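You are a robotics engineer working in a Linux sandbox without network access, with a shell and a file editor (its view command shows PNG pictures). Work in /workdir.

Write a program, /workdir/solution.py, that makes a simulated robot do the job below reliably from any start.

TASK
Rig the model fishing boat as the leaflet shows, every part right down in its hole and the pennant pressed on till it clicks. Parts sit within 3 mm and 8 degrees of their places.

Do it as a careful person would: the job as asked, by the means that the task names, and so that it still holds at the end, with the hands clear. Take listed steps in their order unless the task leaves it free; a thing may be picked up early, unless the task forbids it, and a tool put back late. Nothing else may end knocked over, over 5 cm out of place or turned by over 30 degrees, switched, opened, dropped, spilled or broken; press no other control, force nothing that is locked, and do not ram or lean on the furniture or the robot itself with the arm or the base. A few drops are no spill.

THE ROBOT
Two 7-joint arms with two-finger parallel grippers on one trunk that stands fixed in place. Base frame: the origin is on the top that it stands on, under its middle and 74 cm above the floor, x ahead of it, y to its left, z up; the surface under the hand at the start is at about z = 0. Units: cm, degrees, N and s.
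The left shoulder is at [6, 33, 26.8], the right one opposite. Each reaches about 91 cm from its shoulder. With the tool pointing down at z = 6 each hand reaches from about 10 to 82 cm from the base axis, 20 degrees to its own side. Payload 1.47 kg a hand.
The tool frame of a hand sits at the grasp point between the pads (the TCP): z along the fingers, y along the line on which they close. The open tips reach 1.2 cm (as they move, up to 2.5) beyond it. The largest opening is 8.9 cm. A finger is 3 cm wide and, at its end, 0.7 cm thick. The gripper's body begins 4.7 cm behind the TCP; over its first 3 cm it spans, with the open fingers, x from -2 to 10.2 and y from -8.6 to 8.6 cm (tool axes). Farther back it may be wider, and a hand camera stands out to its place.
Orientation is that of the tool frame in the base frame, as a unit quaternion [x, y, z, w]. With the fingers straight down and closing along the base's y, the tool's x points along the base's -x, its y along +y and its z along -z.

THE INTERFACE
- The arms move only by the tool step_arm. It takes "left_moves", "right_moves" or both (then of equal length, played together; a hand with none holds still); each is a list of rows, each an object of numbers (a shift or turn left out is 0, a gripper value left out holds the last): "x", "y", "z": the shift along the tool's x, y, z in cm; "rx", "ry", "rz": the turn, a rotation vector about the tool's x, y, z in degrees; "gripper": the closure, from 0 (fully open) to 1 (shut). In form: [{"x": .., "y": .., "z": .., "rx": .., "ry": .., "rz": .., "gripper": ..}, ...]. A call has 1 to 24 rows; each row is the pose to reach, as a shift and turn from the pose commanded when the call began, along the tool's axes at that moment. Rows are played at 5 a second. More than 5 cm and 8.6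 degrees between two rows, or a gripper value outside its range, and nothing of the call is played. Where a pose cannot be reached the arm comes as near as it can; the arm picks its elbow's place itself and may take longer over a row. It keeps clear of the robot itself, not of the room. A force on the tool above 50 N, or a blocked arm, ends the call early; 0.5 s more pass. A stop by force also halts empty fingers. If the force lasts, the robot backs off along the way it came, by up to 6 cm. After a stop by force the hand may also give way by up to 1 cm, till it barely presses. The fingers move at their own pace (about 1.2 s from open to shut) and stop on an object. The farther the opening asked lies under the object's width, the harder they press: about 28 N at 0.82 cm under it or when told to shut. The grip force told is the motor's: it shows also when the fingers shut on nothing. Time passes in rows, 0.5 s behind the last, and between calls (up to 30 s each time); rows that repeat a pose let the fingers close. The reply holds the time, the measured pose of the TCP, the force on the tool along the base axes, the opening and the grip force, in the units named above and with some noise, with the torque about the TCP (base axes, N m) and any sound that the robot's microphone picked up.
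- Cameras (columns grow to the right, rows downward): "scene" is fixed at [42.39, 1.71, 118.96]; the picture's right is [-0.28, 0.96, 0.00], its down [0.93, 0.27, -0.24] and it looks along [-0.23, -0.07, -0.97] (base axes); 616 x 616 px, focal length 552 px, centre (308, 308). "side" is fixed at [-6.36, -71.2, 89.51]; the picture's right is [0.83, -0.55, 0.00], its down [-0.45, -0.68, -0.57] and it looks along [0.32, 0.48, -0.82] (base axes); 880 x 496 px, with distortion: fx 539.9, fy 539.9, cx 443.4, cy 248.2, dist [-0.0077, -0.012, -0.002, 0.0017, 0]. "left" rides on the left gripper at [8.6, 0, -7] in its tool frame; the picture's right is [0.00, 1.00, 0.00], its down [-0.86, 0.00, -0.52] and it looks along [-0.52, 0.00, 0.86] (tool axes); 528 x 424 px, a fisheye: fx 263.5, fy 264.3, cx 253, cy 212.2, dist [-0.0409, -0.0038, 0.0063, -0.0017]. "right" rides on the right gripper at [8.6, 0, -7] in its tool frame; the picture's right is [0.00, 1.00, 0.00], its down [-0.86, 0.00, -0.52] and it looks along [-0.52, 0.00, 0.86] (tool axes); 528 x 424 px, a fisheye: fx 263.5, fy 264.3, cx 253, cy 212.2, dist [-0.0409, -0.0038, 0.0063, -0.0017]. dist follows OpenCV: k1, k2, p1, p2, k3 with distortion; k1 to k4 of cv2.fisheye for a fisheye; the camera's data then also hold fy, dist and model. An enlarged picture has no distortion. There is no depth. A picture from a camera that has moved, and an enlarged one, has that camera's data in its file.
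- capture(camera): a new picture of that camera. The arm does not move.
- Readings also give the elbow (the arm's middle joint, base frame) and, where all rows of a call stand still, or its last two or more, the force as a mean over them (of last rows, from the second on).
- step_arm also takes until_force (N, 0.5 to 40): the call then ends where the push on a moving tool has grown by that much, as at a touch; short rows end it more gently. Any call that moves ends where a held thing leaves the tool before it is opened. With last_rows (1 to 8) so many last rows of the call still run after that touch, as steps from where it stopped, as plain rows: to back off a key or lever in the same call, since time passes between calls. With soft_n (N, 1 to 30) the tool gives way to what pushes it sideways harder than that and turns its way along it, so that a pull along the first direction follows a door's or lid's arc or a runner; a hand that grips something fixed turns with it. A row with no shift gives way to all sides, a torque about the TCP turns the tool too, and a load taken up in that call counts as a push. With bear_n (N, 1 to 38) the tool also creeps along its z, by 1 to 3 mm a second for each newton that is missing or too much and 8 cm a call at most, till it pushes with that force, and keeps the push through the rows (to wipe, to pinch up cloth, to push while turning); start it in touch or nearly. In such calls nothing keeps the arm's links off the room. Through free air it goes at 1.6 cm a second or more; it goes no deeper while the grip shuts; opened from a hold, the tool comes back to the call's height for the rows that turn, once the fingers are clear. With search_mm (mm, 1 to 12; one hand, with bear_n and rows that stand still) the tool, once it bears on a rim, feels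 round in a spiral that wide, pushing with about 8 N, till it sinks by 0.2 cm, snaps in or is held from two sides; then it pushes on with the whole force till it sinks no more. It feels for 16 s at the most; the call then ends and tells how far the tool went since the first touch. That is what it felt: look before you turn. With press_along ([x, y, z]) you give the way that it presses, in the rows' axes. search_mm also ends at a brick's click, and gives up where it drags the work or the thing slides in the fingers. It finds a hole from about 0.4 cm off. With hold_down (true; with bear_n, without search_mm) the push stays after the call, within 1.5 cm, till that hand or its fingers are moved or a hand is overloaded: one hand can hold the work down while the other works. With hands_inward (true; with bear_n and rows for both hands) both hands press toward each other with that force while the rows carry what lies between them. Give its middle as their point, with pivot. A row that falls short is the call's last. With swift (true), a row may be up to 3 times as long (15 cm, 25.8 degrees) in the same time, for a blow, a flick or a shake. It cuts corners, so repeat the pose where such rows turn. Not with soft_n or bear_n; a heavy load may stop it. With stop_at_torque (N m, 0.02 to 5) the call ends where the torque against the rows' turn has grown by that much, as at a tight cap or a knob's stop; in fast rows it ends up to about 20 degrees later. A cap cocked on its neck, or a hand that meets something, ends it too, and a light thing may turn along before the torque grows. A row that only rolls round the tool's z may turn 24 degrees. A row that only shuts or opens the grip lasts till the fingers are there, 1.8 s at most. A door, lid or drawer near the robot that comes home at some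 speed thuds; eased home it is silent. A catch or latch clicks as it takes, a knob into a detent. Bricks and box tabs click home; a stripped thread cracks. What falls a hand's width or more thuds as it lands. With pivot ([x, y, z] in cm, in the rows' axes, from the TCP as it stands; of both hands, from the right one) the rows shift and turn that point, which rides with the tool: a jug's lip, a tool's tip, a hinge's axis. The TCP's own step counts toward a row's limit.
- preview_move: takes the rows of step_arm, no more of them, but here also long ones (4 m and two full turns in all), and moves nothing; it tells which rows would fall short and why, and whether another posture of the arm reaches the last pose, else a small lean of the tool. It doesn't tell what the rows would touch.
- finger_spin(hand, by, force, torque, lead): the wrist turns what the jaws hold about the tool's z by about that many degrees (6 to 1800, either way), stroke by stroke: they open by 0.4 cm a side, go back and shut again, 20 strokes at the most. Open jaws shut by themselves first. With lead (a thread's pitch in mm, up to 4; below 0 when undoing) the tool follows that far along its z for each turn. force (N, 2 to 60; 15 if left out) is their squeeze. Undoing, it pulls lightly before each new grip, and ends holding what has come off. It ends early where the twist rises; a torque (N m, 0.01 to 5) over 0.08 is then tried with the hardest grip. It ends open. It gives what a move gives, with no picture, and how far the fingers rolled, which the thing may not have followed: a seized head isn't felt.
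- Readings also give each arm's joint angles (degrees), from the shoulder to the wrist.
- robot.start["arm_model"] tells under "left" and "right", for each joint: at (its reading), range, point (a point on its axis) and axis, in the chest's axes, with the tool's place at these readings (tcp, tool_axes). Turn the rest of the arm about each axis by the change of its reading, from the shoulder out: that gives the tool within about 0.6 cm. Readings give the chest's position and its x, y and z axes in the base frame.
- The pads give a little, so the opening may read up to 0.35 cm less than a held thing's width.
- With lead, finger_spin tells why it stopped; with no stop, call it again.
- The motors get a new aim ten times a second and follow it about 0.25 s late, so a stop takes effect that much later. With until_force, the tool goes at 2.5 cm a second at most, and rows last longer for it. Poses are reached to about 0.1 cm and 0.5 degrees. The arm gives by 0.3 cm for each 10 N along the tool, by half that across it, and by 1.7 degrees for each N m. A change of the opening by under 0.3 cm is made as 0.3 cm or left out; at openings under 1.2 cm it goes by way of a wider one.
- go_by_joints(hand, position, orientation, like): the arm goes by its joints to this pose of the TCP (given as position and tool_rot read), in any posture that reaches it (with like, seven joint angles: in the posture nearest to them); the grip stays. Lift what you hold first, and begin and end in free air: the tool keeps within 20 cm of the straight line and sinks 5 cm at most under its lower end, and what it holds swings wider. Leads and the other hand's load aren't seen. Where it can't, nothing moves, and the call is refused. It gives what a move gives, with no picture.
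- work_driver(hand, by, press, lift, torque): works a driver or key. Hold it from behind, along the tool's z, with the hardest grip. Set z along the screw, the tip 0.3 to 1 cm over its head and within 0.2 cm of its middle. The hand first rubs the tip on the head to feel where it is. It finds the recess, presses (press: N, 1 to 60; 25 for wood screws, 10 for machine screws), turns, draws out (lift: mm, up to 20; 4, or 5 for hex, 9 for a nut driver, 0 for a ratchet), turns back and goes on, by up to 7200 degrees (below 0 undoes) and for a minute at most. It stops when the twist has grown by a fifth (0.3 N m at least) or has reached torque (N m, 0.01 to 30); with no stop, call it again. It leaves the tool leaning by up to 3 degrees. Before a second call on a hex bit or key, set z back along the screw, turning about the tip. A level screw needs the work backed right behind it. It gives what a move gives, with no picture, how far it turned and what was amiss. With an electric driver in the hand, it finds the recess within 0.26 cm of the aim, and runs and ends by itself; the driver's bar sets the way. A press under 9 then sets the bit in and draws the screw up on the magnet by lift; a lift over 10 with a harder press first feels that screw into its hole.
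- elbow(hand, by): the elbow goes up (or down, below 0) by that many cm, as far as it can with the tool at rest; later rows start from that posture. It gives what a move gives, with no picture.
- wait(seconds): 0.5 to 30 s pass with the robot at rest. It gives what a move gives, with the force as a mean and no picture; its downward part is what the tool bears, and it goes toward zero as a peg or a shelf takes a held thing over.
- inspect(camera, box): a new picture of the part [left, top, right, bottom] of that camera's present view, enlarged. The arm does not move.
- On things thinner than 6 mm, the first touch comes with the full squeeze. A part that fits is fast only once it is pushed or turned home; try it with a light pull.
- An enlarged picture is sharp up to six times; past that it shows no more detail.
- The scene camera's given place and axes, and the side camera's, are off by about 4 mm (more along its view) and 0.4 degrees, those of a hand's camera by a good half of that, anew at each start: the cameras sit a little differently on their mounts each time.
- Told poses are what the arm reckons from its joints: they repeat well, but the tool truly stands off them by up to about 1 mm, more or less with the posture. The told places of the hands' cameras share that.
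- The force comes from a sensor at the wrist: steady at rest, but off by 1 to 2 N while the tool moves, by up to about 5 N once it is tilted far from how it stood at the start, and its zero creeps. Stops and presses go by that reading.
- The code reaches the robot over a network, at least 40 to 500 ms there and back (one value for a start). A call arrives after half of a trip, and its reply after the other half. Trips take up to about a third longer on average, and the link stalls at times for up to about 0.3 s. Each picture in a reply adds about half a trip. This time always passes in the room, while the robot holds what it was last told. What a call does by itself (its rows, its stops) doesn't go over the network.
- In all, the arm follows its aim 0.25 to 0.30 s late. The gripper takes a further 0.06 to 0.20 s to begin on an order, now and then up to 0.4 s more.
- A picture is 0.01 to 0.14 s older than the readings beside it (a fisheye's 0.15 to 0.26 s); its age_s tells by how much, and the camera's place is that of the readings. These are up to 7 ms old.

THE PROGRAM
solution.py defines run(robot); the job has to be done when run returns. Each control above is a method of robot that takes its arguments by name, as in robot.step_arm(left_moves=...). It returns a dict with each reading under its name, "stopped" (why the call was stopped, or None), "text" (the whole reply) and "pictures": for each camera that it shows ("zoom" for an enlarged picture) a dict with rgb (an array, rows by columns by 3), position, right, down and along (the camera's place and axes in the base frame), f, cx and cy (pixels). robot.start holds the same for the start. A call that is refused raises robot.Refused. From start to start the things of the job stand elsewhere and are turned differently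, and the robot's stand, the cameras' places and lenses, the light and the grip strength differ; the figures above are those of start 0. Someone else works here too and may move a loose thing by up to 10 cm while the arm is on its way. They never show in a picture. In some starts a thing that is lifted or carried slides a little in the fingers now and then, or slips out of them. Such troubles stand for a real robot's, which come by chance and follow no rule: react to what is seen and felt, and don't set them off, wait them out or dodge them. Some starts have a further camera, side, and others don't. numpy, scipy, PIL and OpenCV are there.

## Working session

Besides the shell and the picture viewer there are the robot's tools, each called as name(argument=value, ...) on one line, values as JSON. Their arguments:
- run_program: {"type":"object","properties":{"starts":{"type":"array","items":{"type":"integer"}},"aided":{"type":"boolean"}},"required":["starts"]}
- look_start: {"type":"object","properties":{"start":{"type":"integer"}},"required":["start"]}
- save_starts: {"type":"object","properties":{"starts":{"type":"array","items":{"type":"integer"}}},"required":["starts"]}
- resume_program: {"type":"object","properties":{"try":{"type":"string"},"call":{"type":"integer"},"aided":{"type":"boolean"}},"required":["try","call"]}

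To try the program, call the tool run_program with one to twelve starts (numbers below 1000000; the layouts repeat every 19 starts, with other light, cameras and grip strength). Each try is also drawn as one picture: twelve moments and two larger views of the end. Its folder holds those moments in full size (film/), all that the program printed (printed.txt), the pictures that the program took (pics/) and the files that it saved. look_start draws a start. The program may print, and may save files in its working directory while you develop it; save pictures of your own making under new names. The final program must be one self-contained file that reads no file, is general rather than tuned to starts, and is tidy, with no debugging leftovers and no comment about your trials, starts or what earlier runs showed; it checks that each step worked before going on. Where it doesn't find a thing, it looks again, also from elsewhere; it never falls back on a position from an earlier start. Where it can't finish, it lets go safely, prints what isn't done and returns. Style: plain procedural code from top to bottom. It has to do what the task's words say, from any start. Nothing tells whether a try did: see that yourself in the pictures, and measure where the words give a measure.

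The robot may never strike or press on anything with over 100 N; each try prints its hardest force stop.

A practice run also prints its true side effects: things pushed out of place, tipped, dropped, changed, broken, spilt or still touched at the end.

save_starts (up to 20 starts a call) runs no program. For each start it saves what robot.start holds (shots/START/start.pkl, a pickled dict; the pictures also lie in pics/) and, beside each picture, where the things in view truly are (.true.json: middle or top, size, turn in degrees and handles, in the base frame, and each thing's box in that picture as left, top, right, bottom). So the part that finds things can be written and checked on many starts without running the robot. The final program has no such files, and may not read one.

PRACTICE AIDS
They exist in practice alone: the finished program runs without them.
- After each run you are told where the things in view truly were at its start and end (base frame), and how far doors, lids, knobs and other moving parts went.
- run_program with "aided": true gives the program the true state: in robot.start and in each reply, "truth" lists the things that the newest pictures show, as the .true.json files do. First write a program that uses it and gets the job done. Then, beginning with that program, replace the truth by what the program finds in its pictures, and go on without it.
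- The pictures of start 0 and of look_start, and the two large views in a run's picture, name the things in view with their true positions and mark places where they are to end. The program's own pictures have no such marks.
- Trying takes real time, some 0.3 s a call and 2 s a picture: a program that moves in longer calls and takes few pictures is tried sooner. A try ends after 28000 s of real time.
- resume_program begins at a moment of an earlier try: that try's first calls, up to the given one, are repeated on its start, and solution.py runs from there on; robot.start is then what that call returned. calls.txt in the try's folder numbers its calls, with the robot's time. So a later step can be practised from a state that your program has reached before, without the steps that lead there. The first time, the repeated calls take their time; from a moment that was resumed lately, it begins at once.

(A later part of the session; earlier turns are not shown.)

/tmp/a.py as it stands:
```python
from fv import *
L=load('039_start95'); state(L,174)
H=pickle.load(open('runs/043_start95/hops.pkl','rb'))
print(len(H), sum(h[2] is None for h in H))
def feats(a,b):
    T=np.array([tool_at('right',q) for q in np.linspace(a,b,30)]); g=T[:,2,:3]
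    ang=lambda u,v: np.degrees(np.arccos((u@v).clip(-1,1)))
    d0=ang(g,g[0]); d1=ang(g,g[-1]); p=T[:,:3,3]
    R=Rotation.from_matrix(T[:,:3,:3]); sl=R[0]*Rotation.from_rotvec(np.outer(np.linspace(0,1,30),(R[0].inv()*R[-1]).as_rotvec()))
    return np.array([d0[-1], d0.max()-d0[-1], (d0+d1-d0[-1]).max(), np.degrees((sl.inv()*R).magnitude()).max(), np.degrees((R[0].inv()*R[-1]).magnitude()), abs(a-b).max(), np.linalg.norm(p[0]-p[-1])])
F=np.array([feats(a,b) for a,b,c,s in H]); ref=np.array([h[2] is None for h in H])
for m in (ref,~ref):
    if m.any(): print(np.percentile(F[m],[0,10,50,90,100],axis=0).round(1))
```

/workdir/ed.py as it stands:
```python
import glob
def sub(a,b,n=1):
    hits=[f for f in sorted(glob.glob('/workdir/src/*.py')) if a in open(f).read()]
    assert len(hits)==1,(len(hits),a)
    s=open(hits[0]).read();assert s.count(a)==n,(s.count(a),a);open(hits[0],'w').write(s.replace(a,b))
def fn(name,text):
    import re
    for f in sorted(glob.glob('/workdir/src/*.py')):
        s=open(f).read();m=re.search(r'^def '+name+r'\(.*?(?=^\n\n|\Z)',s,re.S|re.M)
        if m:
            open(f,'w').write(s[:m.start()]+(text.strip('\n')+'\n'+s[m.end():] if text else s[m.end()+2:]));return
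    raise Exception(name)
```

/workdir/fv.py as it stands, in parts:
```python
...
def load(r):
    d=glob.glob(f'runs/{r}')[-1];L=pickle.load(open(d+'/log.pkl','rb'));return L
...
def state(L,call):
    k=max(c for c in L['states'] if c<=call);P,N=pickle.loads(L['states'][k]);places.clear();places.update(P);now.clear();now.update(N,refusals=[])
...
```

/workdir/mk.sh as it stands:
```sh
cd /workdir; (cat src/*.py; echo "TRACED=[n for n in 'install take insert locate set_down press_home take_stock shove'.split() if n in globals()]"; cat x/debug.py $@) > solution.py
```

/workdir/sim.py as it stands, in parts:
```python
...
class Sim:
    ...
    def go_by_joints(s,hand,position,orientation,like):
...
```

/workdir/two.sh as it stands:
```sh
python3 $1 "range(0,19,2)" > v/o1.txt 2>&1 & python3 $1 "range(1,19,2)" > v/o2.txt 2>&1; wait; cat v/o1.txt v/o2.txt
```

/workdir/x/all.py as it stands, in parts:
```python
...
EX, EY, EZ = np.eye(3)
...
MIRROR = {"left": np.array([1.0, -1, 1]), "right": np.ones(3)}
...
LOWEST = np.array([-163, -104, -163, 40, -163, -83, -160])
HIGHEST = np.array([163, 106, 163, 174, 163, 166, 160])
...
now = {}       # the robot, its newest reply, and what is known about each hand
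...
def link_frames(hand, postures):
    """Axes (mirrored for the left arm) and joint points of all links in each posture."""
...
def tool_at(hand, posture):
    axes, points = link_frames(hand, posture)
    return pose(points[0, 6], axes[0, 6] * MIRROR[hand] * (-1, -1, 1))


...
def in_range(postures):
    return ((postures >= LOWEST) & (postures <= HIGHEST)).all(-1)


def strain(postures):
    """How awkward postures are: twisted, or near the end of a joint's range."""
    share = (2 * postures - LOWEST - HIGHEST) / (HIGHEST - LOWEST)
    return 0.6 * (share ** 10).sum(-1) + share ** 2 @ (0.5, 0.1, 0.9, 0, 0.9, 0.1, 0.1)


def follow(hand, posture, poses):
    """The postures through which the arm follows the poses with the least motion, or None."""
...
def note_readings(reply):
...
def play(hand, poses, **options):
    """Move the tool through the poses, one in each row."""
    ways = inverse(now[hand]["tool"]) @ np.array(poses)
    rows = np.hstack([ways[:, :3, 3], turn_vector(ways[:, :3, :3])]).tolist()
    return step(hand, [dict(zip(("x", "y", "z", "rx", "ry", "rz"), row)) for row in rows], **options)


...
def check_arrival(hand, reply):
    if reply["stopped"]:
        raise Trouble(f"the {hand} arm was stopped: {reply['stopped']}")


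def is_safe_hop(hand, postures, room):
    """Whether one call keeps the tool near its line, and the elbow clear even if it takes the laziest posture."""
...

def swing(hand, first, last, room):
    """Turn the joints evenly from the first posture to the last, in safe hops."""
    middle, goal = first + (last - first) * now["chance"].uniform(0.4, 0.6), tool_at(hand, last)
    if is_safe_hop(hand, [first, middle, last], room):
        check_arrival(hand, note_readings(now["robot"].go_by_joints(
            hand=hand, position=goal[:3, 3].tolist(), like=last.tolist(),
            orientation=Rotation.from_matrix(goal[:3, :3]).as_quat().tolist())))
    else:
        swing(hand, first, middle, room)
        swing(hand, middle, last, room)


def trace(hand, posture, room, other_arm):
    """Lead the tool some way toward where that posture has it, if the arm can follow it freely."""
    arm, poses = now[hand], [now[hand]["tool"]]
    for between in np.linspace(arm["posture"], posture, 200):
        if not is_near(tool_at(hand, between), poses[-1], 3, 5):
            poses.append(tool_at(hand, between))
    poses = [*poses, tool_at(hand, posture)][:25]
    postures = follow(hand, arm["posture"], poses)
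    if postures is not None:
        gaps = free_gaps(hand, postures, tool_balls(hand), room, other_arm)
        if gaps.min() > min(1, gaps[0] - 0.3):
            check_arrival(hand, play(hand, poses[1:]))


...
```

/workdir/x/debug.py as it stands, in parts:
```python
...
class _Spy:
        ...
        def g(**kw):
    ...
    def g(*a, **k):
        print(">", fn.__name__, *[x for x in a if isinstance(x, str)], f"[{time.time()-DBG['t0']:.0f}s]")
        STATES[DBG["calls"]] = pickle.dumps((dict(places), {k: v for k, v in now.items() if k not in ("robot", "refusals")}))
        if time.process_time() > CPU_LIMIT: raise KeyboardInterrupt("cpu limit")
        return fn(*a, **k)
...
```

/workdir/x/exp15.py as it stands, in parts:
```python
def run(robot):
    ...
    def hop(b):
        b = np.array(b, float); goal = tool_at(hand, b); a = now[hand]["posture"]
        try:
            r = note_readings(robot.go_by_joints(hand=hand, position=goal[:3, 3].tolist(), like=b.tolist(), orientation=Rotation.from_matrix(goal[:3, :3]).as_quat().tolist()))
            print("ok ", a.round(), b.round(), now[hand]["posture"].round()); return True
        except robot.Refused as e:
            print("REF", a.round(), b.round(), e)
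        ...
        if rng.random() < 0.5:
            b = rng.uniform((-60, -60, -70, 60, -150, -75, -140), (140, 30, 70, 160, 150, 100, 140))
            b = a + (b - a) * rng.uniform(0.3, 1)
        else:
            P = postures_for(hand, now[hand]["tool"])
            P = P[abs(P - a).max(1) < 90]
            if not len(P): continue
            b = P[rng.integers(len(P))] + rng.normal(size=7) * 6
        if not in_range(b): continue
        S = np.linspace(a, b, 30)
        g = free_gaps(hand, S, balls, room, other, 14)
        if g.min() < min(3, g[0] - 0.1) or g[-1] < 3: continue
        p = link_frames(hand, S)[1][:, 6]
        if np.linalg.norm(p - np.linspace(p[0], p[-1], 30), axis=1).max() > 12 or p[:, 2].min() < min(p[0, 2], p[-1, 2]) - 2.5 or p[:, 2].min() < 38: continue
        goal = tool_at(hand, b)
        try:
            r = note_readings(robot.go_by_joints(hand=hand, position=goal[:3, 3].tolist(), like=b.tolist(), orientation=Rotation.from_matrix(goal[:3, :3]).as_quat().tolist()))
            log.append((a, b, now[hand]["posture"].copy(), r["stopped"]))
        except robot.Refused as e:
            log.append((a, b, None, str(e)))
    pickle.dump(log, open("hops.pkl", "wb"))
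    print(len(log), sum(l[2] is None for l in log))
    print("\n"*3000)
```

```bash
cd /workdir && cat >> /tmp/a.py <<'E'
for (a,b,c,s),f in zip(H,F):
    if c is None: print(a.round().astype(int),(b-a).round().astype(int),f.round().astype(int))
print()
for (a,b,c,s),f in sorted(zip(H,F),key=lambda x:-abs(x[0][1]-x[0][0])[4:].max())[:50]:
    if c is not None: print(a.round().astype(int),(b-a).round().astype(int),f.round().astype(int),abs(c-b).max().round())
E
python3 /tmp/a.py | tail -n +12
```

```text
[-11  -2 -43 126 -71 -40 -64] [  0 -16  -5 -35  57  39  -2] [55  0  3 10 71 57 53]
[ 138  -67  -24  134  -12  -17 -156] [-30  18  -7 -20 -64 -20  71] [10  0  7  8 13 71  4]
[ 134  -70  -20  137  -11   -9 -152] [-21  58 -15 -19  20 -31 180] [129   0  37  24 166 180  35]
[ 124  -81  -14  129  -20   -7 -133] [ 13   0  -8 -11 -57  15  43] [ 7  0  1  3  9 57  8]
[ 100  -43  -43  137   60   -3 -108] [  8 -10 -13  13 -85  -7  82] [12  0  0  3 14 85  9]
[ 100  -43  -43  137   60   -3 -108] [-67   9  42  10  32 -11  23] [24  0  0  2 63 67 27]
[-36 -12  69 121  -8 -53  29] [ -6  46  51  -5  23  -8 -80] [11  0  1  4 13 80 11]
[ 84 -59  -7 117  56  18 122] [ -19   13   11   -9    9  -20 -157] [122   0  12  10 162 157   7]
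[ 94 -64 -11 112  46  16 138] [-80   3   2   0  62  61  -6] [ 2  6 14  8  4 80  9]
[ 93 -72   3 110  42  39 137] [-119   33   25  -17  -62  -76 -179] [ 76  36 106 175  76 179  35]
[ 35 -20  -6 117 -11  -1 -36] [ 26 -16  17  31 133  47 108] [120  35 110 176 138 133  53]
[-78  -6  56 132 -22 -19 -57] [ 71   3 -71  -6 -17  -1 125] [106   0   3   4 113 125   5]
[ 14 -50  -8 139  54  12 -46] [ -8  54  48 -61  52 -43  34] [84  0  3 14 84 61 29]
[  2 -24 -36 122  25  13 -22] [-36 -21  26  -6  80 -48  49] [125   0   6   7 142  80  41]
[ 130   22 -102   80  -17   29    7] [-38 -20  49  22  83 -57  54] [152   0   2  15 154  83  23]
[ 154   -4  -97   82    7  -28 -118] [-55  14  55   0  42  -1  64] [83  0  1  4 92 64 14]
[101   7 -52 113 -50 -26 -91] [  1 -18  31   7  46   0  81] [130   0   0   7 130  81  25]
[101   7 -52 113 -50 -26 -91] [-38 -26  -4  -6 -43  51  11] [20  0  2  4 81 51 70]
[123  28 -92 103 -61 -50 -69] [ 36 -28  -6   5  19  38 -51] [10  0  8  8 11 51  5]
[123  28 -92 103 -61 -50 -69] [ 39 -68  13   4 -61  48   7] [ 5  2  7  5 19 68 13]
[123  28 -92 103 -61 -50 -69] [-36 -20  22  18  55  35 -19] [49  0  5  5 84 55 51]
[ 13 -23   1  85 -87 -46  52] [ -13   39   12   15  -52   86 -109] [133   0   9  24 165 109  68]
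[  52   -3  -17   77 -109  -10   18] [-82 -23  68  42  19 -18 -24] [36  0  0  5 36 82 31]
[ -1 -12  33  89 -62  -2 -43] [-71 -11  19 -32 -52 -27  64] [19  0  6 10 30 71 21]
[ 47  -8 -11  79 -20  68  45] [ 13  -8 -22  -1  68 -71  42] [133   0   2   6 136  71  35]
[ 68  -7   7  53 -17  21  91] [ -9 -16 -29  55 108  -1  26] [130   0   8  16 137 108  51]
[ 58 -20 -24 119  16  -3  48] [  47    2  -21  -11 -113   18  -77] [165   0  18 174 173 113  28]
[ 52   2 -23 119  17 -39 -52] [-39 -22  41   6 -74  71  10] [84  0  2 18 84 74 14]
[136 -18 -86 112  -1 -55 -94] [-23  38   3  -1  -8   1  44] [10  0  2  4 11 44 12]
[-43  -3 -42 110  -6 -19  -4] [-8 -1  5  8 95 34 63] [154   0   5   4 163  95  24]
[-43  -3 -42 110  -6 -19  -4] [ 61 -23 -32 -21  66 -11 -80] [16  2 13 12 16 80 11]

[ 100  -36  -67  101 -103  -40  -74] [-88  13  68 -17  15  -6 127] [ 89   0   0   6  92 127  21] 1.0
[-78  -6  56 132 -22 -19 -57] [122 -36 -77   9   4  56 123] [103   0  14  16 120 123  36] 2.0
[  38   18  -27   97   15    1 -143] [ -11  -36    4   -2 -106   -2  118] [ 45   0   0   2  46 118  39] 2.0
[-28 -19  47 110  99  34 -89] [ 32 -15 -71 -19 -87   4 115] [ 48   0   0  13  78 115  61] 0.0
[127  34 -94 113  50  -8 -53] [ -23  -25   38   -1 -100  -18  -36] [ 99   0   0  13 117 100  28] 4.0
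[-11 -41  19 115  25 -22 -14] [  4  38 -65  12 -96 -18 -51] [120   0   0  23 127  96  62] 4.0
[ 59 -30 -54 138  -9 -20 -34] [ 22 -13  23 -23  35   9  95] [129   0   1  13 135  95  37] 5.0
[ -5 -51  -9  70  58  36 -97] [ 47  -2  11  -3 -94  -9  50] [ 6  0  7  6  7 94  6] 1.0
[ 14 -33 -10 129  -2   2  63] [ 22  -7  10 -27  93  43  40] [109   0   5  19 134  93  47] 0.0
[ 49 -20   1 110  10  60 -11] [-53 -21   8  31 -85 -10  93] [ 47   0   8  14 111  93  50] 1.0
[ 41 -53   1  68 -35  26 -47] [ -2  22   0  54  27 -56  92] [ 71   0   6  13 116  92  58] 1.0
[-22 -27  17 121  46   7  21] [ 51  -3 -43   2 -90   2  71] [ 4  0  0  1  7 90  6] 3.0
[ 81 -53 -19 144 -60  50  70] [ 20  -3  14 -38  87 -22 -56] [57  0  5  6 91 87 54] 2.0
[ 70   2 -84  48  27 104  -2] [ 51 -43  32  -1 -86   1  31] [ 4  0  5  5 10 86  9] 4.0
[ 21 -39   5 103 -69   9  95] [-28 -12   7   8  85 -14 -71] [11  0  0  4 15 85 15] 3.0
[ 79 -32 -53 118 -54   4  99] [-29  20  28  13  84 -13 -79] [20  0  0  5 20 84 16] 2.0
[124 -47 -65 107 -22  27  42] [-106   35   35    6   -5  -83  -56] [113   0   0  21 133 106  46] 1.0
[ 20 -24 -39 109 -78  32 126] [ 41  22 -17 -24  82  19 -28] [51  0  0  6 59 82 38] 10.0
[137 -78 -12 126 -88   2 -85] [-11  -5  -1  13  81 -16 -58] [18  0  0  5 19 81 10] 6.0
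[102  15 -88  97  12 -33 -51] [-14  34 -28  -8 -32 -13  80] [ 7  3  8  7 16 80 11] 52.0
[ 91  -4 -70 103  21 -39 -56] [ -3  47 -43  -8 -41   0  80] [19  0  1  3 19 80 14] 52.0
[ 37 -49 -16 139 -25   3  10] [-24  -1   9   0  79  10 -56] [18  0  1  3 20 79 13] 1.0
[-18 -33  14  92  20   9  20] [ 48   4 -20 -15 -79   4  39] [21  0  0  3 21 79 13] 1.0
[147  24 -92 110  37 -20 -60] [  4  13 -14   4 -72   9  77] [ 9  0  0  4  9 77 10] 17.0
[136 -13 -87  93  50  24  -1] [  1 -32  17  11 -77   2  46] [ 9  0  3  5 12 77  7] 4.0
[-40 -45  28  66  24  67  63] [ 67  11   9  -7 -76   9  31] [16  0  2  6 18 76 20] 1.0
[ 58 -20 -24 119  16  -3  48] [ 23 -14 -30  -2 -75   9  55] [ 3  0  1  2  5 75  8] 5.0
[ 49 -13 -25 132  29  -9  22] [  5   3  -2  -6 -75   5  64] [ 8  0  0  2 16 75 15] 4.0
[ -2   7 -65 114  64 -22 -81] [  5   9   4 -16   9 -19  75] [83  0  0  4 84 75 17] 2.0
[112 -61   1 101 -70  47 105] [-46  20  11  19  75  13 -49] [72  0  3 10 73 75 46] 2.0
[-42  10  46  94 -60   1 -71] [ 78   7 -71   3  75   0 -73] [18  0  1  4 20 78 15] 1.0
[ 61  -1 -65 124  12 -41  14] [ 42 -47   5 -14  20 -14 -75] [12  4  7  9 13 75 14] 38.0
[ 62 -39   4  72 -51  26 -17] [-34 -12   7   9  74 -10 -42] [ 5  0  2  3  9 74  9] 2.0
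[119 -29 -70  58 -43  96  41] [-46  28 -10  -3  74   1 -39] [13  0  3  4 24 74  8] 4.0
```

```bash
cd /workdir && python3 - <<'E'
s=open('x/exp15.py').read()
i=s.index('        goal = tool_at(hand, b)\n        try:\n            r = note_readings(robot.go_by_joints(hand=hand, position=goal[:3, 3].tolist(), like=b.tolist(), orientation=Rotation.from_matrix(goal[:3, :3]).as_quat().tolist()))\n            log')
j=s.index('    pickle.dump(log')
s=s[:i]+'''        def part(a, b, depth):
            goal = tool_at(hand, b); a0 = now[hand]["posture"].copy()
            try:
                r = note_readings(robot.go_by_joints(hand=hand, position=goal[:3, 3].tolist(), like=b.tolist(), orientation=Rotation.from_matrix(goal[:3, :3]).as_quat().tolist()))
                log.append((a0, b, now[hand]["posture"].copy(), depth, r["clock"], r["text"])); return True
            except robot.Refused as e:
                log.append((a0, b, None, depth, 0, ""))
                return depth < 5 and part(a, (a + b) / 2, depth + 1) and part((a + b) / 2, b, depth + 1)
        part(a, b, 0)
'''+s[j:]
s=s.replace("if not in_range(b): continue","if not in_range(b) or abs(a - b).max() < 45: continue")
open('x/exp15.py','w').write(s)
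E
sh mk.sh x/exp15.py
```

```text
(no output)
```

run_program(starts=[95])

```text
start 95: the program ran to its end; ended at 564 s after 307 calls; force stops 0; side effects: boat cask is still touched; picture: runs/044_start95/film.png
truly, at the start (base frame, cm): model boat hull middle [22.3, -0.1, 4.0], turned 110.0 degrees; red mainsail middle [42.2, 29.9, 11.1], turned -112.0 degrees; white jib middle [37.3, 32.5, 8.8], turned -112.0 degrees; yellow mizzen sail middle [31.1, 31.7, 8.2], turned -112.0 degrees; fishing pole middle [29.4, 42.4, 9.8], turned -112.0 degrees; fishing pole middle [34.5, 40.3, 9.8], turned -112.0 degrees; deckhouse middle [40.3, -17.2, 1.9], turned -31.0 degrees; hatch cover middle [43.7, -27.9, 1.2], turned -31.0 degrees; windlass middle [28.1, -48.1, 1.6], turned 83.0 degrees; little cask middle [18.8, -48.9, 1.8], turned 31.0 degrees; rudder middle [25.5, 32.5, 5.1], turned -112.0 degrees; tiller middle [21.2, -26.4, 3.1], turned -112.0 degrees; blue pennant middle [18.6, -32.9, 3.4], turned -112.0 degrees; leaflet middle [60.3, -8.9, 13.3], turned -84.0 degrees; brown gift bottle middle [39.0, -54.5, 8.3], turned -76.0 degrees; brown gift bottle middle [30.5, -54.5, 8.3], turned -88.0 degrees
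truly, at the end (base frame, cm): model boat hull middle [22.3, -0.1, 4.0], turned 110.0 degrees; red mainsail middle [42.2, 29.9, 11.1], turned -112.0 degrees; white jib middle [37.3, 32.5, 8.8], turned -112.0 degrees; yellow mizzen sail middle [31.1, 31.7, 8.2], turned -112.0 degrees; fishing pole middle [29.4, 42.4, 9.8], turned -112.0 degrees; fishing pole middle [34.5, 40.3, 9.8], turned -112.0 degrees; deckhouse middle [40.3, -17.2, 1.9], turned -31.0 degrees; hatch cover middle [43.7, -27.9, 1.2], turned -31.0 degrees; windlass middle [28.1, -48.1, 1.6], turned 83.0 degrees; little cask middle [57.4, -30.0, 70.2], turned -16.0 degrees; rudder middle [25.5, 32.5, 5.1], turned -112.0 degrees; tiller middle [21.2, -26.4, 3.1], turned -112.0 degrees; blue pennant middle [18.6, -32.9, 3.4], turned -112.0 degrees
```

```bash
cd /workdir && sh mk.sh && cat > /tmp/a.py <<'E'
from fv import *
L=load('039_start95'); state(L,174)
H=pickle.load(open('runs/044_start95/hops.pkl','rb'))
import collections
print(sorted(collections.Counter((h[3],h[2] is None) for h in H).items()))
print(next(h[5] for h in H if h[2] is not None)[:300])
def smin(hand,q):
    axes, points = (v[0] for v in link_frames(hand,q))
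    spins = np.array([axes[j, :, 1] if j % 2 else axes[j, :, 2] for j in range(7)]) * MIRROR[hand][1]
    return np.linalg.svd(np.vstack([np.cross(spins, points[6] - points).T / 30, spins.T]))[1][-1]
def feats(a,b):
    S=np.linspace(a,b,30);T=np.array([tool_at('right',q) for q in S]); g=T[:,2,:3]
    ang=lambda u,v: np.degrees(np.arccos((u@v).clip(-1,1)))
    d0=ang(g,g[0]); d1=ang(g,g[-1]); p=T[:,:3,3]; t=ang(g,-EZ)
    lazy=follow('right',a,T); 
    return np.array([d0[-1], t[0],t[-1],t.max(),t.min(), p[0,2],p[-1,2], 100*min(smin('right',q) for q in S), -1 if lazy is None else abs(lazy[-1]-b).max()])
for a,b,c,d,t,_ in H:
    if d>0 and c is None: print(d,a.round().astype(int),(b-a).round().astype(int),feats(a,b).round().astype(int))
F=np.array([feats(*h[:2]) for h in H if h[3]==0]); ref=np.array([h[2] is None for h in H if h[3]==0])
for m in (ref,~ref): print(np.percentile(F[m],[0,10,50,90,100],axis=0).round(1))
E
python3 /tmp/a.py
```

```text
[((0, False), 120), ((0, True), 36), ((1, False), 64), ((1, True), 8), ((2, False), 15), ((2, True), 1), ((3, False), 2)]
clock: 135.6
left_position: [24.82, 77.47, 44.68]
left_tool_rot: [0.817, 0.568, 0.014, -0.094]
left_wrist_force: [0.3, 0.1, -0.1]
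left_ft_torque: [-0.01, 0.05, 0.0]
left_grip_width: 8.88
left_gripper_force: 0.1
left_joint angles: [-143.3, -4.4, 76.8, 83.9, -4.1, 90.1, 3.1]
left_elbow: [9.89, 36.5, 5
1 [ 92  15 -23  88 130  -4 -86] [ -2  -7  -1   6 -72 -10  -9] [79 76 87 87 76 44 60  1  5]
1 [  4  -6  20 129 -32 -14 -42] [  5 -20 -12 -19 -39   4 -30] [80 69 99 99 69 41 72  5  5]
1 [  8 -26   9 111 -66 -11 -76] [  7 -20 -13 -21 -43   4 -26] [ 66  99 133 133  99  72  96   3  34]
1 [  15  -46   -4   90 -112   -7 -100] [ 14   6 -13  -3  58 -16  58] [ 65 134 147 147 134  96 103   0  63]
2 [  15  -46   -4   90 -112   -7 -100] [ 7  3 -6 -2 29 -8 29] [ 38 134 136 136 134  96  99   0  11]
1 [ 87 -36  34  77  28  -8  63] [ 23  -5  24  11  60 -16 -15] [ 36 139 125 139 125 105  86   6  42]
1 [ 92 -56  49  95  91   1  72] [ 20  47  35 -10 -30 -38 -38] [ 18 119 117 119 115  84  81   5  57]
1 [112 -11  84  86  61 -37  37] [ 21  48  36 -10 -29 -39 -40] [ 15 117 115 122 115  81  81   3  56]
1 [ 153  -65   -6   84 -136  -19  -77] [-67  14   2  -8  78  12  -7] [ 33 147 159 159 147  96 108   1  84]
[[  2.   26.4  26.2  41.2  26.2  40.9  41.4   0.6  -1. ]
 [  5.4  71.6  75.8  79.7  67.   45.8  45.    0.9  14.7]
 [ 24.3 114.4 115.3 124.9 111.9  76.9  78.7   5.3  62.4]
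 [114.  138.7 140.7 149.4 133.4  96.   99.4  18.2  89.5]
 [157.  155.7 158.5 161.3 146.  109.3 111.2  26.7 133.6]]
[[  0.3  31.2  35.5  40.9  29.7  39.4  39.5   0.1  -1. ]
 [  3.8  63.7  63.7  74.8  58.2  44.8  45.    7.2  13. ]
 [ 15.  100.6  97.8 107.7  91.7  70.1  70.   18.7  53.7]
 [ 97.8 139.  138.6 146.  137.5 103.7 103.2  34.7  82.9]
 [144.  178.7 178.3 179.1 172.7 113.3 113.3  40.3 105.1]]
```

```bash
cd /workdir && cp -r src /tmp/src_bak3 && cat > /tmp/e.py <<'E'
from ed import *
fn('swing','''def swing(hand, first, last, room):
    """Turn the joints evenly from the first posture to the last, in hops that are safe and that the robot takes."""
    middle, goal = first + (last - first) * now["chance"].uniform(0.4, 0.6), tool_at(hand, last)
    if is_safe_hop(hand, [first, middle, last], room):
        try:
            check_arrival(hand, note_readings(now["robot"].go_by_joints(
                hand=hand, position=goal[:3, 3].tolist(), like=last.tolist(),
                orientation=Rotation.from_matrix(goal[:3, :3]).as_quat().tolist())))
            return
        except now["robot"].Refused:
            if abs(last - first).max() < 10:
                raise
    swing(hand, first, middle, room)
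    swing(hand, middle, last, room)
''')
sub('check_arrival(hand, play(hand, poses[1:]))','check_arrival(hand, play(hand, poses[1:], until_force=15))')
sub('''twisted, or near the end of a joint's range."""
    share = (2 * postures - LOWEST - HIGHEST) / (HIGHEST - LOWEST)
    return 0.6 * (share ** 10).sum(-1) + share ** 2 @ (0.5, 0.1, 0.9, 0, 0.9, 0.1, 0.1)''','''near the end of a joint's range, twisted, or with the wrist bent back."""
    share = (2 * postures - LOWEST - HIGHEST) / (HIGHEST - LOWEST)
    bent_back = (0.5 - postures[..., 5] / 30).clip(0, 1)
    return 0.6 * (share ** 10).sum(-1) + share ** 2 @ (0.5, 0.1, 0.9, 0, 0.9, 0.1, 0.1) + 0.6 * bent_back''')
E
(cp -r src /tmp/src_new; timeout 280 sh two.sh tp.py > /tmp/tp_old.txt); python3 /tmp/e.py; timeout 280 sh two.sh tp.py > /tmp/tp_new.txt; cat tp.py; head -c 1500 /tmp/tp_old.txt
```

```text
from dev import *
import sys
def setup(l):
    begin(Fake(l));places.update(pickle.load(open(f'x/places{l}.pkl','rb')));now['floor']=0
    tr=truth(l)
    for n,z in zip(TOPS,(8,2.4,2.4)):places[n]=pose(np.r_[places[n][:2,3],z],turn(EZ,np.degrees(np.arctan2(places[n][1,0],places[n][0,0]))))
    places.update({n:places[r]@T for n,(r,T) in SLOTS.items() if n not in FITTINGS})
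    for n in FITTINGS:
        if n in tr: places[n]=tr[n]
    for k,r,c,n in((14,'023_start52',433,'cask'),(5,'023_start43',110,'deckhouse')):
        if l==k: places[n]=pickle.load(open(f'x/lying{l}.pkl','rb'))
def lean(T): return np.degrees(np.arccos(np.clip(-T[2,2],-1,1)))
if __name__=='__main__':
  sys.path.insert(0,'x');from tl import chain;import re
  for l in eval(sys.argv[1]):
    setup(l);s=f'L{l}';T0=time.time()
    for n,(on,seat) in SEATS.items():
        c=chain(n);m=re.fullmatch(r' \[. ([\d.]+) [^]]*\] ok',c)
        if not m or float(m[1])>2.6:s+=f' | {n[:4]}{c}'
        places[n]=places[on]@seat
    print(s,f'{time.time()-T0:.0f}s',flush=True)
L0 | rudd [r 2.7 0/0 w3.4] ok | penn [l 2.7 15/15 w1.29] ok 14s
L2 | wind [r 3.8 15/15 w3] ok 11s
L4 | rudd [r 3.6 15/15 w3.4] ok | deck [r 4.1 5 w1.6] down0.1 [l 2.2 70/15 w3.6] ok | wind [r 2.7 0/0 w3] ok 20s
L6 | hatc [r 7.9 15 w3.6] down1.0 [l 1.2 0/0 w4] ok 13s
L8 | rudd [r 3.1 45/45 w1.2] ok 9s
L10 | jib [l 3.0 15/15 w0.2] ok 7s
L12 8s
L14 | rudd [r 3.6 45/45 w1.2] ok | cask [r 11.7 9 w1.87] down0.0 [r 5.3 0 w0.8] [l 1.3 0/0 w1.87] ok 39s
L16 | rudd [l 2.8 0/0 w3.4] ok 6s
L18 | rudd [r 3.1 45/45 w1.2] ok 7s
L1 | rudd [l 4.2 15/15 w3.4] ok | deck [l 4.2 10/75 w4] ok 14s
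L3 | rudd [r 2.7 0/0 w3.4] ok | till [r 3.0 0/0 w1.8] ok 9s
L5 | rudd [l 3.1 15/15 w3.4] ok | deck [l 6.7 20 w2.4] [r 1.7 30/15 w4] ok 12s
L7 | rudd [l 3.6 0/0 w3.4] ok 9s
L9 6s
L11 | rudd [r 3.2 45/45 w1.2] ok 9s
L13 | rudd [l 2.7 0/0 w3.4] ok 8s
L15 | rudd [l 3.0 0/0 w3.4] ok 8s
L17 7s
```

```bash
cd /workdir && cat /tmp/tp_new.txt; python3 x/hs.py 039 | cut -c1-220; cat x/hs.py
```

```text
L0 | rudd [r 2.7 0/0 w3.4] ok | cask [r 3.0 0/0 w1.87] ok | penn [l 2.7 15/15 w1.29] ok 13s
L2 | wind [r 3.8 15/15 w3] ok 10s
L4 | rudd [r 3.6 15/15 w3.4] ok | deck [r 4.1 5 w1.6] down0.1 [l 2.2 70/15 w3.6] ok | wind [l 2.9 45/45 w1.2] ok 19s
L6 | hatc [r 7.9 15 w3.6] down1.0 [l 1.2 0/0 w4] ok 13s
L8 | rudd [r 3.2 45/45 w1.2] ok 8s
L10 | jib [l 3.0 15/15 w0.2] ok 7s
L12 7s
L14 | rudd [r 3.6 45/45 w1.2] ok | cask [r 12.3 9 w1.87] down0.0 [r 5.3 0 w0.8] [l 1.3 0/0 w1.87] ok 41s
L16 | rudd [l 2.8 0/0 w3.4] ok 7s
L18 | rudd [l 3.3 15/15 w3.4] ok 6s
L1 | rudd [l 4.2 15/15 w3.4] ok | deck [l 4.2 10/75 w4] ok 13s
L3 | rudd [r 2.7 0/0 w3.4] ok | till [r 3.4 30/30 w1.8] ok 8s
L5 | rudd [l 3.1 15/15 w3.4] ok | deck [l 6.7 20 w2.4] [r 1.7 30/15 w4] ok 12s
L7 | rudd [l 4.1 15/15 w3.4] ok 9s
L9 6s
L11 | rudd [r 3.3 45/45 w1.2] ok 9s
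L13 | rudd [l 2.7 0/0 w3.4] ok 8s
L15 | rudd [l 3.0 0/0 w3.4] ok 8s
L17 7s
rudder 12 [-0.15 -0.13 -0.03  0.08  0.08] nostop 0 nothome 0 pushes [11  1]
tiller 12 [-0.19 -0.11 -0.06  0.09  0.1 ] nostop 0 nothome 0 pushes [12]
deckhouse 12 [-0.18 -0.11 -0.02  0.04  0.45] nostop 0 nothome 0 pushes [7 2 0 1 0 1 0 0 0 0 0 0 0 0 0 0 0 1]
hatch 12 [-0.11 -0.09 -0.01  0.03  0.05] nostop 0 nothome 0 pushes [4 3 0 1 0 3 0 0 0 1]
cask 11 [-0.15 -0.08 -0.02  0.13  0.24] nostop 0 nothome 0 pushes [6 1 3 0 0 1]
windlass 11 [-0.25 -0.2  -0.07  0.01  0.04] nostop 0 nothome 0 pushes [6 2 0 2 0 1]
mizzen 11 [-0.14 -0.12 -0.09 -0.03 -0.02] nostop 0 nothome 0 pushes [9 2]
mainsail 11 [-0.15 -0.13 -0.11 -0.05  0.  ] nostop 1 nothome 0 pushes [9 2]
jib 11 [-0.14 -0.12 -0.08 -0.03  0.05] nostop 0 nothome 0 pushes [11]
pole 22 [-0.21 -0.17 -0.1  -0.05 -0.01] nostop 4 nothome 0 pushes [20  2]
pennant 11 [0.04 0.06 0.09 0.17 0.18] nostop 0 nothome 0 pushes [6 3 1 0 0 1]
import glob,re,sys,collections
import numpy as np
H=collections.defaultdict(list);N=collections.defaultdict(list)
for d in sorted(sum([glob.glob(f'runs/{r}_start*') for r in sys.argv[1:]],[])):
    last=None;n=0;stop=None
    for l in open(d+'/printed.txt'):
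        if 'PLAN' in l:n=0
        if "'until_force': 8" in l or "'until_force': 11" in l: stop='FORCE' in l
        if l.startswith('  OFF'):last=float(re.findall(r'\[([^]]*)\]',l)[1].split()[2]);n+=1
        if l.startswith('  SEAT') and last is not None:
            k=l.split()[1];H[k].append((last,stop,'True' in l));N[k].append(n);last=None
for k,v in H.items():
    v=np.array(v);print(k,len(v),np.percentile(v[v[:,2]>0,0],[0,10,50,90,100]).round(2),'nostop',int((v[:,1]==0).sum()),'nothome',int((v[:,2]==0).sum()),'pushes',np.bincount(N[k])[1:])
```

```bash
cd /workdir && cp /tmp/src_bak3/c_arms.py src/c_arms.py && cat > x/nd.py <<'E'
import glob,re,sys
for d in sorted(sum([glob.glob(f'runs/{r}_start*') for r in sys.argv[2:]],[])):
    O=[]
    for l in open(d+'/printed.txt'):
        if 'PLAN' in l: O=[];P=l
        if l.startswith('  OFF'): O.append([l.split()[1]]+[[float(x) for x in g.split()] for g in re.findall(r'\[([^]]*)\]',l)])
        if (l.startswith('  SEAT') or 'not find its seat' in l) and O:
            n=sum(o[0]=='8' for o in O)
            if n>=int(sys.argv[1]): print(d[5:].replace('_start','.'),re.sub(r' +',' ',P[7:P.index(' to [')]),'| n',n,'h',[o[2][2] for o in O][:14],'last',[o for o in O if o[0]=='8'][-1][1],O[-1][2][:2],O[-1][3])
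            O=[]
E
python3 x/nd.py 3 038 039
```

```text
038.76 rudder left 3.1 lean 1 0 w 3.4 tcp [-1.1 0. 2.99] x [-0. 1. -0.] | n 6 h [1.23, 1.11, 1.16, 1.16, 1.27, -0.12] last [0.16, 0.04] [0.16, -0.01] [0.2, 0.2, -0.2]
038.76 pennant left 2.6 lean 15 16 w 1.29 tcp [ 0. -0. 3.21] x [-0.84 0.48 -0.26] | n 4 h [1.22, 0.12, 0.95, 0.11] last [0.02, 0.0] [-0.01, 0.03] [0.3, -0.2, 0.1]
038.77 hatch right 1.3 lean 0 0 w 4 tcp [-0. 0. 2.99] x [-1. 0. -0.] | n 4 h [0.86, 0.9, 1.0, 0.06] last [0.16, 0.06] [0.06, 0.06] [-0.1, 0.3, -0.2]
038.78 rudder right 2.3 lean 0 0 w 3.4 tcp [-1.1 -0. 2.99] x [-0. -1. -0.] | n 4 h [1.27, 1.24, 1.44, 0.01] last [0.08, 0.16] [-0.03, 0.16] [-0.2, -0.4, -0.0]
038.78 deckhouse left 0.6 lean 15 15 w 3.6 tcp [0. 0.21 3.2 ] x [-0. -0.97 0.26] | n 6 h [0.96, 0.97, 1.09, 0.95, 1.15, -0.1] last [-0.15, 0.05] [-0.08, -0.01] [0.2, -0.2, 0.0]
038.80 deckhouse right 1.0 PASS lean 30 30 w 3.6 tcp [ 0. -0.71 3.63] x [-0. 0.87 0.5 ] | n 4 h [1.06, 1.22, 1.24, 0.03] last [0.08, -0.14] [0.03, -0.07] [-0.1, 0.1, 0.0]
038.81 hatch left 1.1 lean 0 0 w 4 tcp [-0. 0. 2.99] x [-1. 0. -0.] | n 4 h [0.72, 0.69, 0.87, -0.13] last [0.11, -0.0] [0.11, 0.07] [0.1, -0.0, -0.0]
038.83 deckhouse right 0.5 lean 15 15 w 4 tcp [0.2 0. 3.16] x [-0.97 0. 0.26] | n 4 h [1.06, 1.23, 1.23, 0.1] last [0.18, -0.04] [0.1, 0.06] [0.4, 0.0, 0.1]
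038.83 hatch right 1.1 lean 0 0 w 4 tcp [ 0. -0. 2.99] x [ 1. -0. -0.] | n 10 h [0.98, 0.92, 1.04, 1.02, 1.05, 0.82, 1.04, 1.03, 1.04, 0.04] last [-0.12, -0.11] [-0.09, -0.13] [-0.0, 0.1, 0.4]
038.84 pole 2 left 0.6 lean 15 15 w 0.72 tcp [-0.23 0. 13.64] x [ 0.97 -0. 0.26] | n 3 h [1.8, 1.79, -0.09] last [0.1, -0.04] [0.07, -0.02] [-0.0, -0.1, 0.2]
038.85 rudder left 5.4 PASS lean 30 60 w 1.2 tcp [0.63 0. 2.99] x [-0.5 0. 0.87] | n 5 h [1.33, 1.38, 1.39, 1.24, 0.02] last [-0.03, 0.24] [-0.08, 0.2] [-0.0, 0.2, 0.1]
038.85 deckhouse left 0.6 lean 15 15 w 3.6 tcp [0. 0.21 3.2 ] x [-0. -0.97 0.26] | n 6 h [0.94, 0.98, 1.13, 1.19, 1.13, -0.03] last [-0.14, -0.05] [-0.09, -0.0] [0.0, -0.2, 0.0]
038.85 hatch right 1.0 lean 0 0 w 4 tcp [ 0. -0. 2.99] x [ 1. -0. -0.] | n 4 h [1.0, 0.75, 0.98, -0.02] last [-0.16, -0.03] [-0.15, -0.05] [-0.1, 0.4, -0.2]
038.86 cask right 1.0 lean 15 15 w 1.87 tcp [-0. 0. 3.32] x [-0.84 0.48 0.26] | n 4 h [1.15, 1.17, 1.2, 0.01] last [0.1, -0.09] [0.05, -0.06] [0.1, 0.1, -0.0]
038.87 cask left 0.9 lean 15 15 w 1.87 tcp [-0. -0. 3.32] x [-0. -0.97 0.26] | n 3 h [1.08, 1.05, -0.06] last [-0.0, -0.08] [-0.04, -0.06] [0.1, -0.1, 0.3]
039.88 hatch left 1.1 lean 0 0 w 4 tcp [-0. 0. 2.99] x [-1. 0. -0.] | n 10 h [0.71, 0.76, 0.9, 0.81, 0.93, 0.73, 0.95, 0.96, 0.9, -0.03] last [0.09, 0.13] [0.02, 0.08] [-0.4, 0.1, 0.0]
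039.88 cask left 1.1 lean 15 15 w 1.87 tcp [-0. -0. 3.32] x [-0. -0.97 0.26] | n 3 h [1.04, 0.98, -0.07] last [-0.04, -0.17] [-0.04, -0.12] [-0.3, -0.1, 0.0]
039.90 hatch left 1.1 lean 0 0 w 4 tcp [-0. 0. 2.99] x [-1. 0. -0.] | n 6 h [0.69, 0.74, 0.88, 0.92, 0.9, -0.09] last [0.03, 0.18] [0.02, 0.06] [0.1, 0.2, 0.3]
039.90 windlass right 0.8 lean 0 0 w 1.2 tcp [-0. 0. 3.24] x [-0. 1. -0.] | n 4 h [1.02, 0.97, 1.22, 0.04] last [0.03, -0.14] [0.05, -0.11] [0.1, -0.0, -0.3]
039.91 deckhouse right 0.4 lean 15 15 w 4 tcp [-0.2 0. 3.16] x [ 0.97 -0. 0.26] | n 4 h [1.03, 1.04, 1.22, 0.02] last [-0.15, 0.02] [-0.09, -0.04] [0.0, 0.2, -0.0]
039.91 hatch right 1.1 lean 0 0 w 4 tcp [ 0. -0. 2.99] x [ 1. -0. -0.] | n 4 h [0.96, 0.96, 0.98, -0.03] last [-0.09, -0.0] [-0.1, -0.06] [-0.3, 0.4, 0.2]
039.91 windlass right 0.8 lean 0 0 w 1.2 tcp [-0. 0. 3.24] x [-0. 1. -0.] | n 6 h [0.94, 1.02, 1.21, 1.08, 1.2, 0.01] last [0.09, 0.03] [0.12, 0.0] [0.2, 0.0, -0.1]
039.91 pennant left 1.3 lean 15 17 w 1.29 tcp [ 0.01 -0. 3.21] x [ 0.97 -0. 0.26] | n 3 h [1.0, 1.04, 0.13] last [0.16, -0.03] [0.16, 0.03] [0.6, -0.3, -0.1]
039.92 cask right 0.8 lean 15 15 w 1.87 tcp [0. 0. 3.32] x [0.48 0.84 0.26] | n 3 h [1.14, 1.14, 0.13] last [0.02, 0.1] [0.05, 0.04] [0.0, -0.2, 0.0]
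039.93 hatch right 1.7 lean 0 0 w 4 tcp [ 0. -0. 2.99] x [ 1. -0. -0.] | n 6 h [0.77, 0.89, 1.04, 0.82, 1.03, -0.0] last [-0.04, -0.1] [-0.03, -0.05] [0.0, 0.0, 0.1]
039.94 deckhouse left 0.7 lean 15 15 w 3.6 tcp [0. 0.21 3.2 ] x [-0. -0.97 0.26] | n 6 h [0.92, 1.01, 0.92, 1.1, 1.11, -0.06] last [-0.11, -0.05] [-0.08, -0.04] [-0.1, 0.4, -0.5]
039.94 cask left 1.3 lean 15 15 w 1.87 tcp [ 0. -0. 3.32] x [ 0.48 -0.84 0.26] | n 6 h [1.06, 1.13, 1.03, 1.14, 1.13, -0.07] last [-0.13, -0.04] [-0.09, -0.08] [0.1, 0.1, -0.1]
039.94 pennant left 2.4 lean 15 17 w 1.29 tcp [ 0. -0. 3.21] x [-0.84 0.48 -0.26] | n 6 h [0.98, 1.01, 1.0, 1.02, 0.98, 0.09] last [0.05, 0.08] [0.1, 0.11] [0.0, 0.1, 0.2]
039.96 deckhouse left 4.3 lean 10 75 w 4 tcp [-1.34 0. 2.76] x [ 0.26 -0. 0.97] | n 14 h [0.97, 1.15, 1.15, 0.45, 0.47, 0.33, 0.35, 1.13, 1.18, 1.13, 1.16, 1.15, 1.14, 0.47] last [-0.01, -0.0] [0.05, -0.08] [-0.5, 1.3, 0.1]
039.97 hatch right 1.2 lean 0 0 w 4 tcp [ 0. -0. 2.99] x [ 1. -0. -0.] | n 6 h [0.79, 0.89, 1.01, 1.01, 1.01, 0.02] last [-0.03, -0.12] [-0.06, -0.09] [-0.2, -0.2, -0.1]
039.99 windlass right 2.6 lean 0 0 w 3 tcp [-0. 0. 3.22] x [-1. 0. -0.] | n 4 h [1.12, 1.11, 1.12, -0.05] last [0.18, -0.03] [0.13, 0.04] [-0.4, 0.2, 0.1]
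```

```bash
cd /workdir && awk '/install deckhouse/,/install hatch/' runs/039_start96/printed.txt | grep -v "^  fit\|until_force': 6\|go_b" | sed "s/{'until_force': \([0-9]*\)}/u\1/; s/ step//; s/stopped in row//; s/(left hand)//" | tr -s ' ' | cut -c1-120 | head -70
```

```text
> install deckhouse [324s]
> locate deckhouse [324s]
 MATCH24 deckhouse 1 13 [1.1] [43.6 9.5 1.7] up0.1 err None
 MATCH26 deckhouse 1 1.5 [1.2] [43.6 9.5 1.6] up0.1 err None
 PLAN deckhouse left 4.3 lean 10 75 w 4 tcp [-1.34 0. 2.76] x [ 0.26 -0. 0.97] to [0, 0, 9] 
> take deckhouse [342s]
 #84 t171 l [24.77, 77.49, 44.69] F[0.1, -0.3, -0.2] w5.8 
 #94 t193 l [42.19, 10.64, 3.03] F[-0.3, 0.0, 0.5] w3.99 
 #95 t197 l [42.21, 10.67, 10.57] F[0.0, 0.3, -0.3] w3.99 u20 
> insert left [370s]
 #97 t204 l [63.04, 4.36, 44.76] F[-0.4, -0.9, -1.3] w3.99 
 #109 t225 l [24.3, 25.14, 11.97] F[0.0, -1.5, -1.8] w3.99 u8 10 : FORCE 
 OFF 8 [-0.03 0.01] [-0.04 0.03 0.97] [-0.1 0.2 0. ]
 #120 t242 l [24.21, 25.17, 11.93] F[0.0, -1.0, -1.1] w3.99 u8 9 : FORCE 
 OFF 8 [0.02 0.04] [-0.01 0.04 1.15] [ 0.2 -0. -0.1]
 #128 t250 l [24.35, 25.14, 11.95] F[0.0, -1.2, -1.2] w3.99 u8 8 : FORCE 
 OFF 8 [-0.14 -0.01] [-0.13 0.07 1.15] [-0.3 -0. 0.4]
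 #137 t262 l [24.11, 25.19, 11.2] F[0.3, -1.8, 0.2] w3.99 u8 14 : FORCE 
 OFF 8 [0.08 0. ] [ 0.1 -0.03 0.45] [ 0. 0.8 -0.2]
 #138 t263 l [24.1, 25.24, 11.22] F[-0.9, -0.5, 2.0] w3.99 u11 3 : FORCE 
 OFF 11 [ 0.1 -0.03] [ 0.1 -0.07 0.47] [0. 0.6 0.2]
 #147 t274 l [24.06, 25.22, 11.13] F[-1.2, -0.1, 1.9] w3.99 u8 15 : FORCE 
 OFF 8 [ 0.06 -0.1 ] [ 0.07 -0.14 0.33] [-0.5 0.9 -0.2]
 #148 t276 l [24.08, 25.22, 11.15] F[-0.8, -1.3, 0.9] w3.99 u11 5 : FORCE 
 OFF 11 [ 0.07 -0.14] [ 0.05 -0.12 0.35] [-0.1 0.9 -0.3]
 #156 t285 l [24.34, 24.98, 11.96] F[0.1, -1.4, -0.9] w3.99 u8 9 : FORCE 
 OFF 8 [-0.03 0.12] [-0.06 0.14 1.13] [-0.1 0. -0.3]
 #164 t294 l [24.55, 25.22, 11.96] F[-0.2, -1.1, -0.7] w3.99 u8 7 : FORCE 
 OFF 8 [-0.31 0. ] [-0.3 0.01 1.18] [ 0. -0.2 0.1]
 #173 t304 l [24.03, 25.09, 11.93] F[0.5, -1.4, -1.8] w3.99 u8 7 : FORCE 
 OFF 8 [0.21 0. ] [ 0.19 -0.05 1.13] [-0.1 0.4 -0.4]
 #182 t314 l [24.41, 25.29, 11.95] F[0.1, -1.0, -1.4] w3.99 u8 6 : FORCE 
 OFF 8 [-0.19 -0.12] [-0.21 -0.12 1.16] [-0. -0.1 0.1]
 #191 t324 l [24.13, 25.01, 11.92] F[0.2, -1.2, -1.0] w3.99 u8 7 : FORCE 
 OFF 8 [0.19 0.09] [0.14 0.09 1.15] [-0. 0.2 -0.3]
 #199 t333 l [24.47, 25.02, 11.91] F[0.0, -1.3, -1.2] w3.99 u8 9 : FORCE 
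 OFF 8 [-0.18 0.16] [-0.18 0.17 1.14] [-0.1 0.1 -0.2]
 #208 t344 l [24.09, 25.25, 11.26] F[0.0, -2.1, -0.8] w3.99 u8 14 : FORCE 
 OFF 8 [ 0.04 -0.21] [ 0.07 -0.15 0.47] [0.2 0.8 0.5]
 #209 t345 l [24.06, 25.28, 11.19] F[-0.1, 0.6, 1.1] w3.99 u11 4 : FORCE 
 OFF 11 [ 0.07 -0.15] [ 0.07 -0.19 0.39] [-0.1 1.2 0.7]
Trouble: the left hand has met something.
 #211 t349 l [24.2, 25.36, 17.25] F[0.0, -1.6, -2.0] w3.99 u20 
> insert left [636s]
 #222 t367 l [24.3, 25.33, 11.93] F[0.2, -1.5, -1.8] w3.99 u8 9 : FORCE 
 OFF 8 [-0.01 -0.02] [-0.04 -0.04 1.06] [0.4 0. 0.1]
 #232 t385 l [24.12, 25.28, 11.27] F[-0.5, -1.5, 0.8] w3.99 u8 14 : FORCE 
 OFF 8 [-0.01 -0. ] [ 0.05 -0.06 0.51] [-0.3 0.9 -0. ]
 #233 t387 l [24.1, 25.29, 11.22] F[-1.7, -3.5, 1.4] w3.99 u11 6 : FORCE 
 OFF 11 [ 0.05 -0.06] [ 0.05 -0.08 0.45] [-0.5 1.3 0.1]
 #236 t390 l [24.15, 25.3, 11.24] F[-2.2, -0.6, 4.3] w4.87 
 #238 t393 l [29.73, 27.02, 12.52] F[0.0, -1.8, -1.9] w4.87 u20 
 SEAT deckhouse True [-0.05 0.02 -0.01] [0.6 0.2 0.1]
> install hatch [711s]
```

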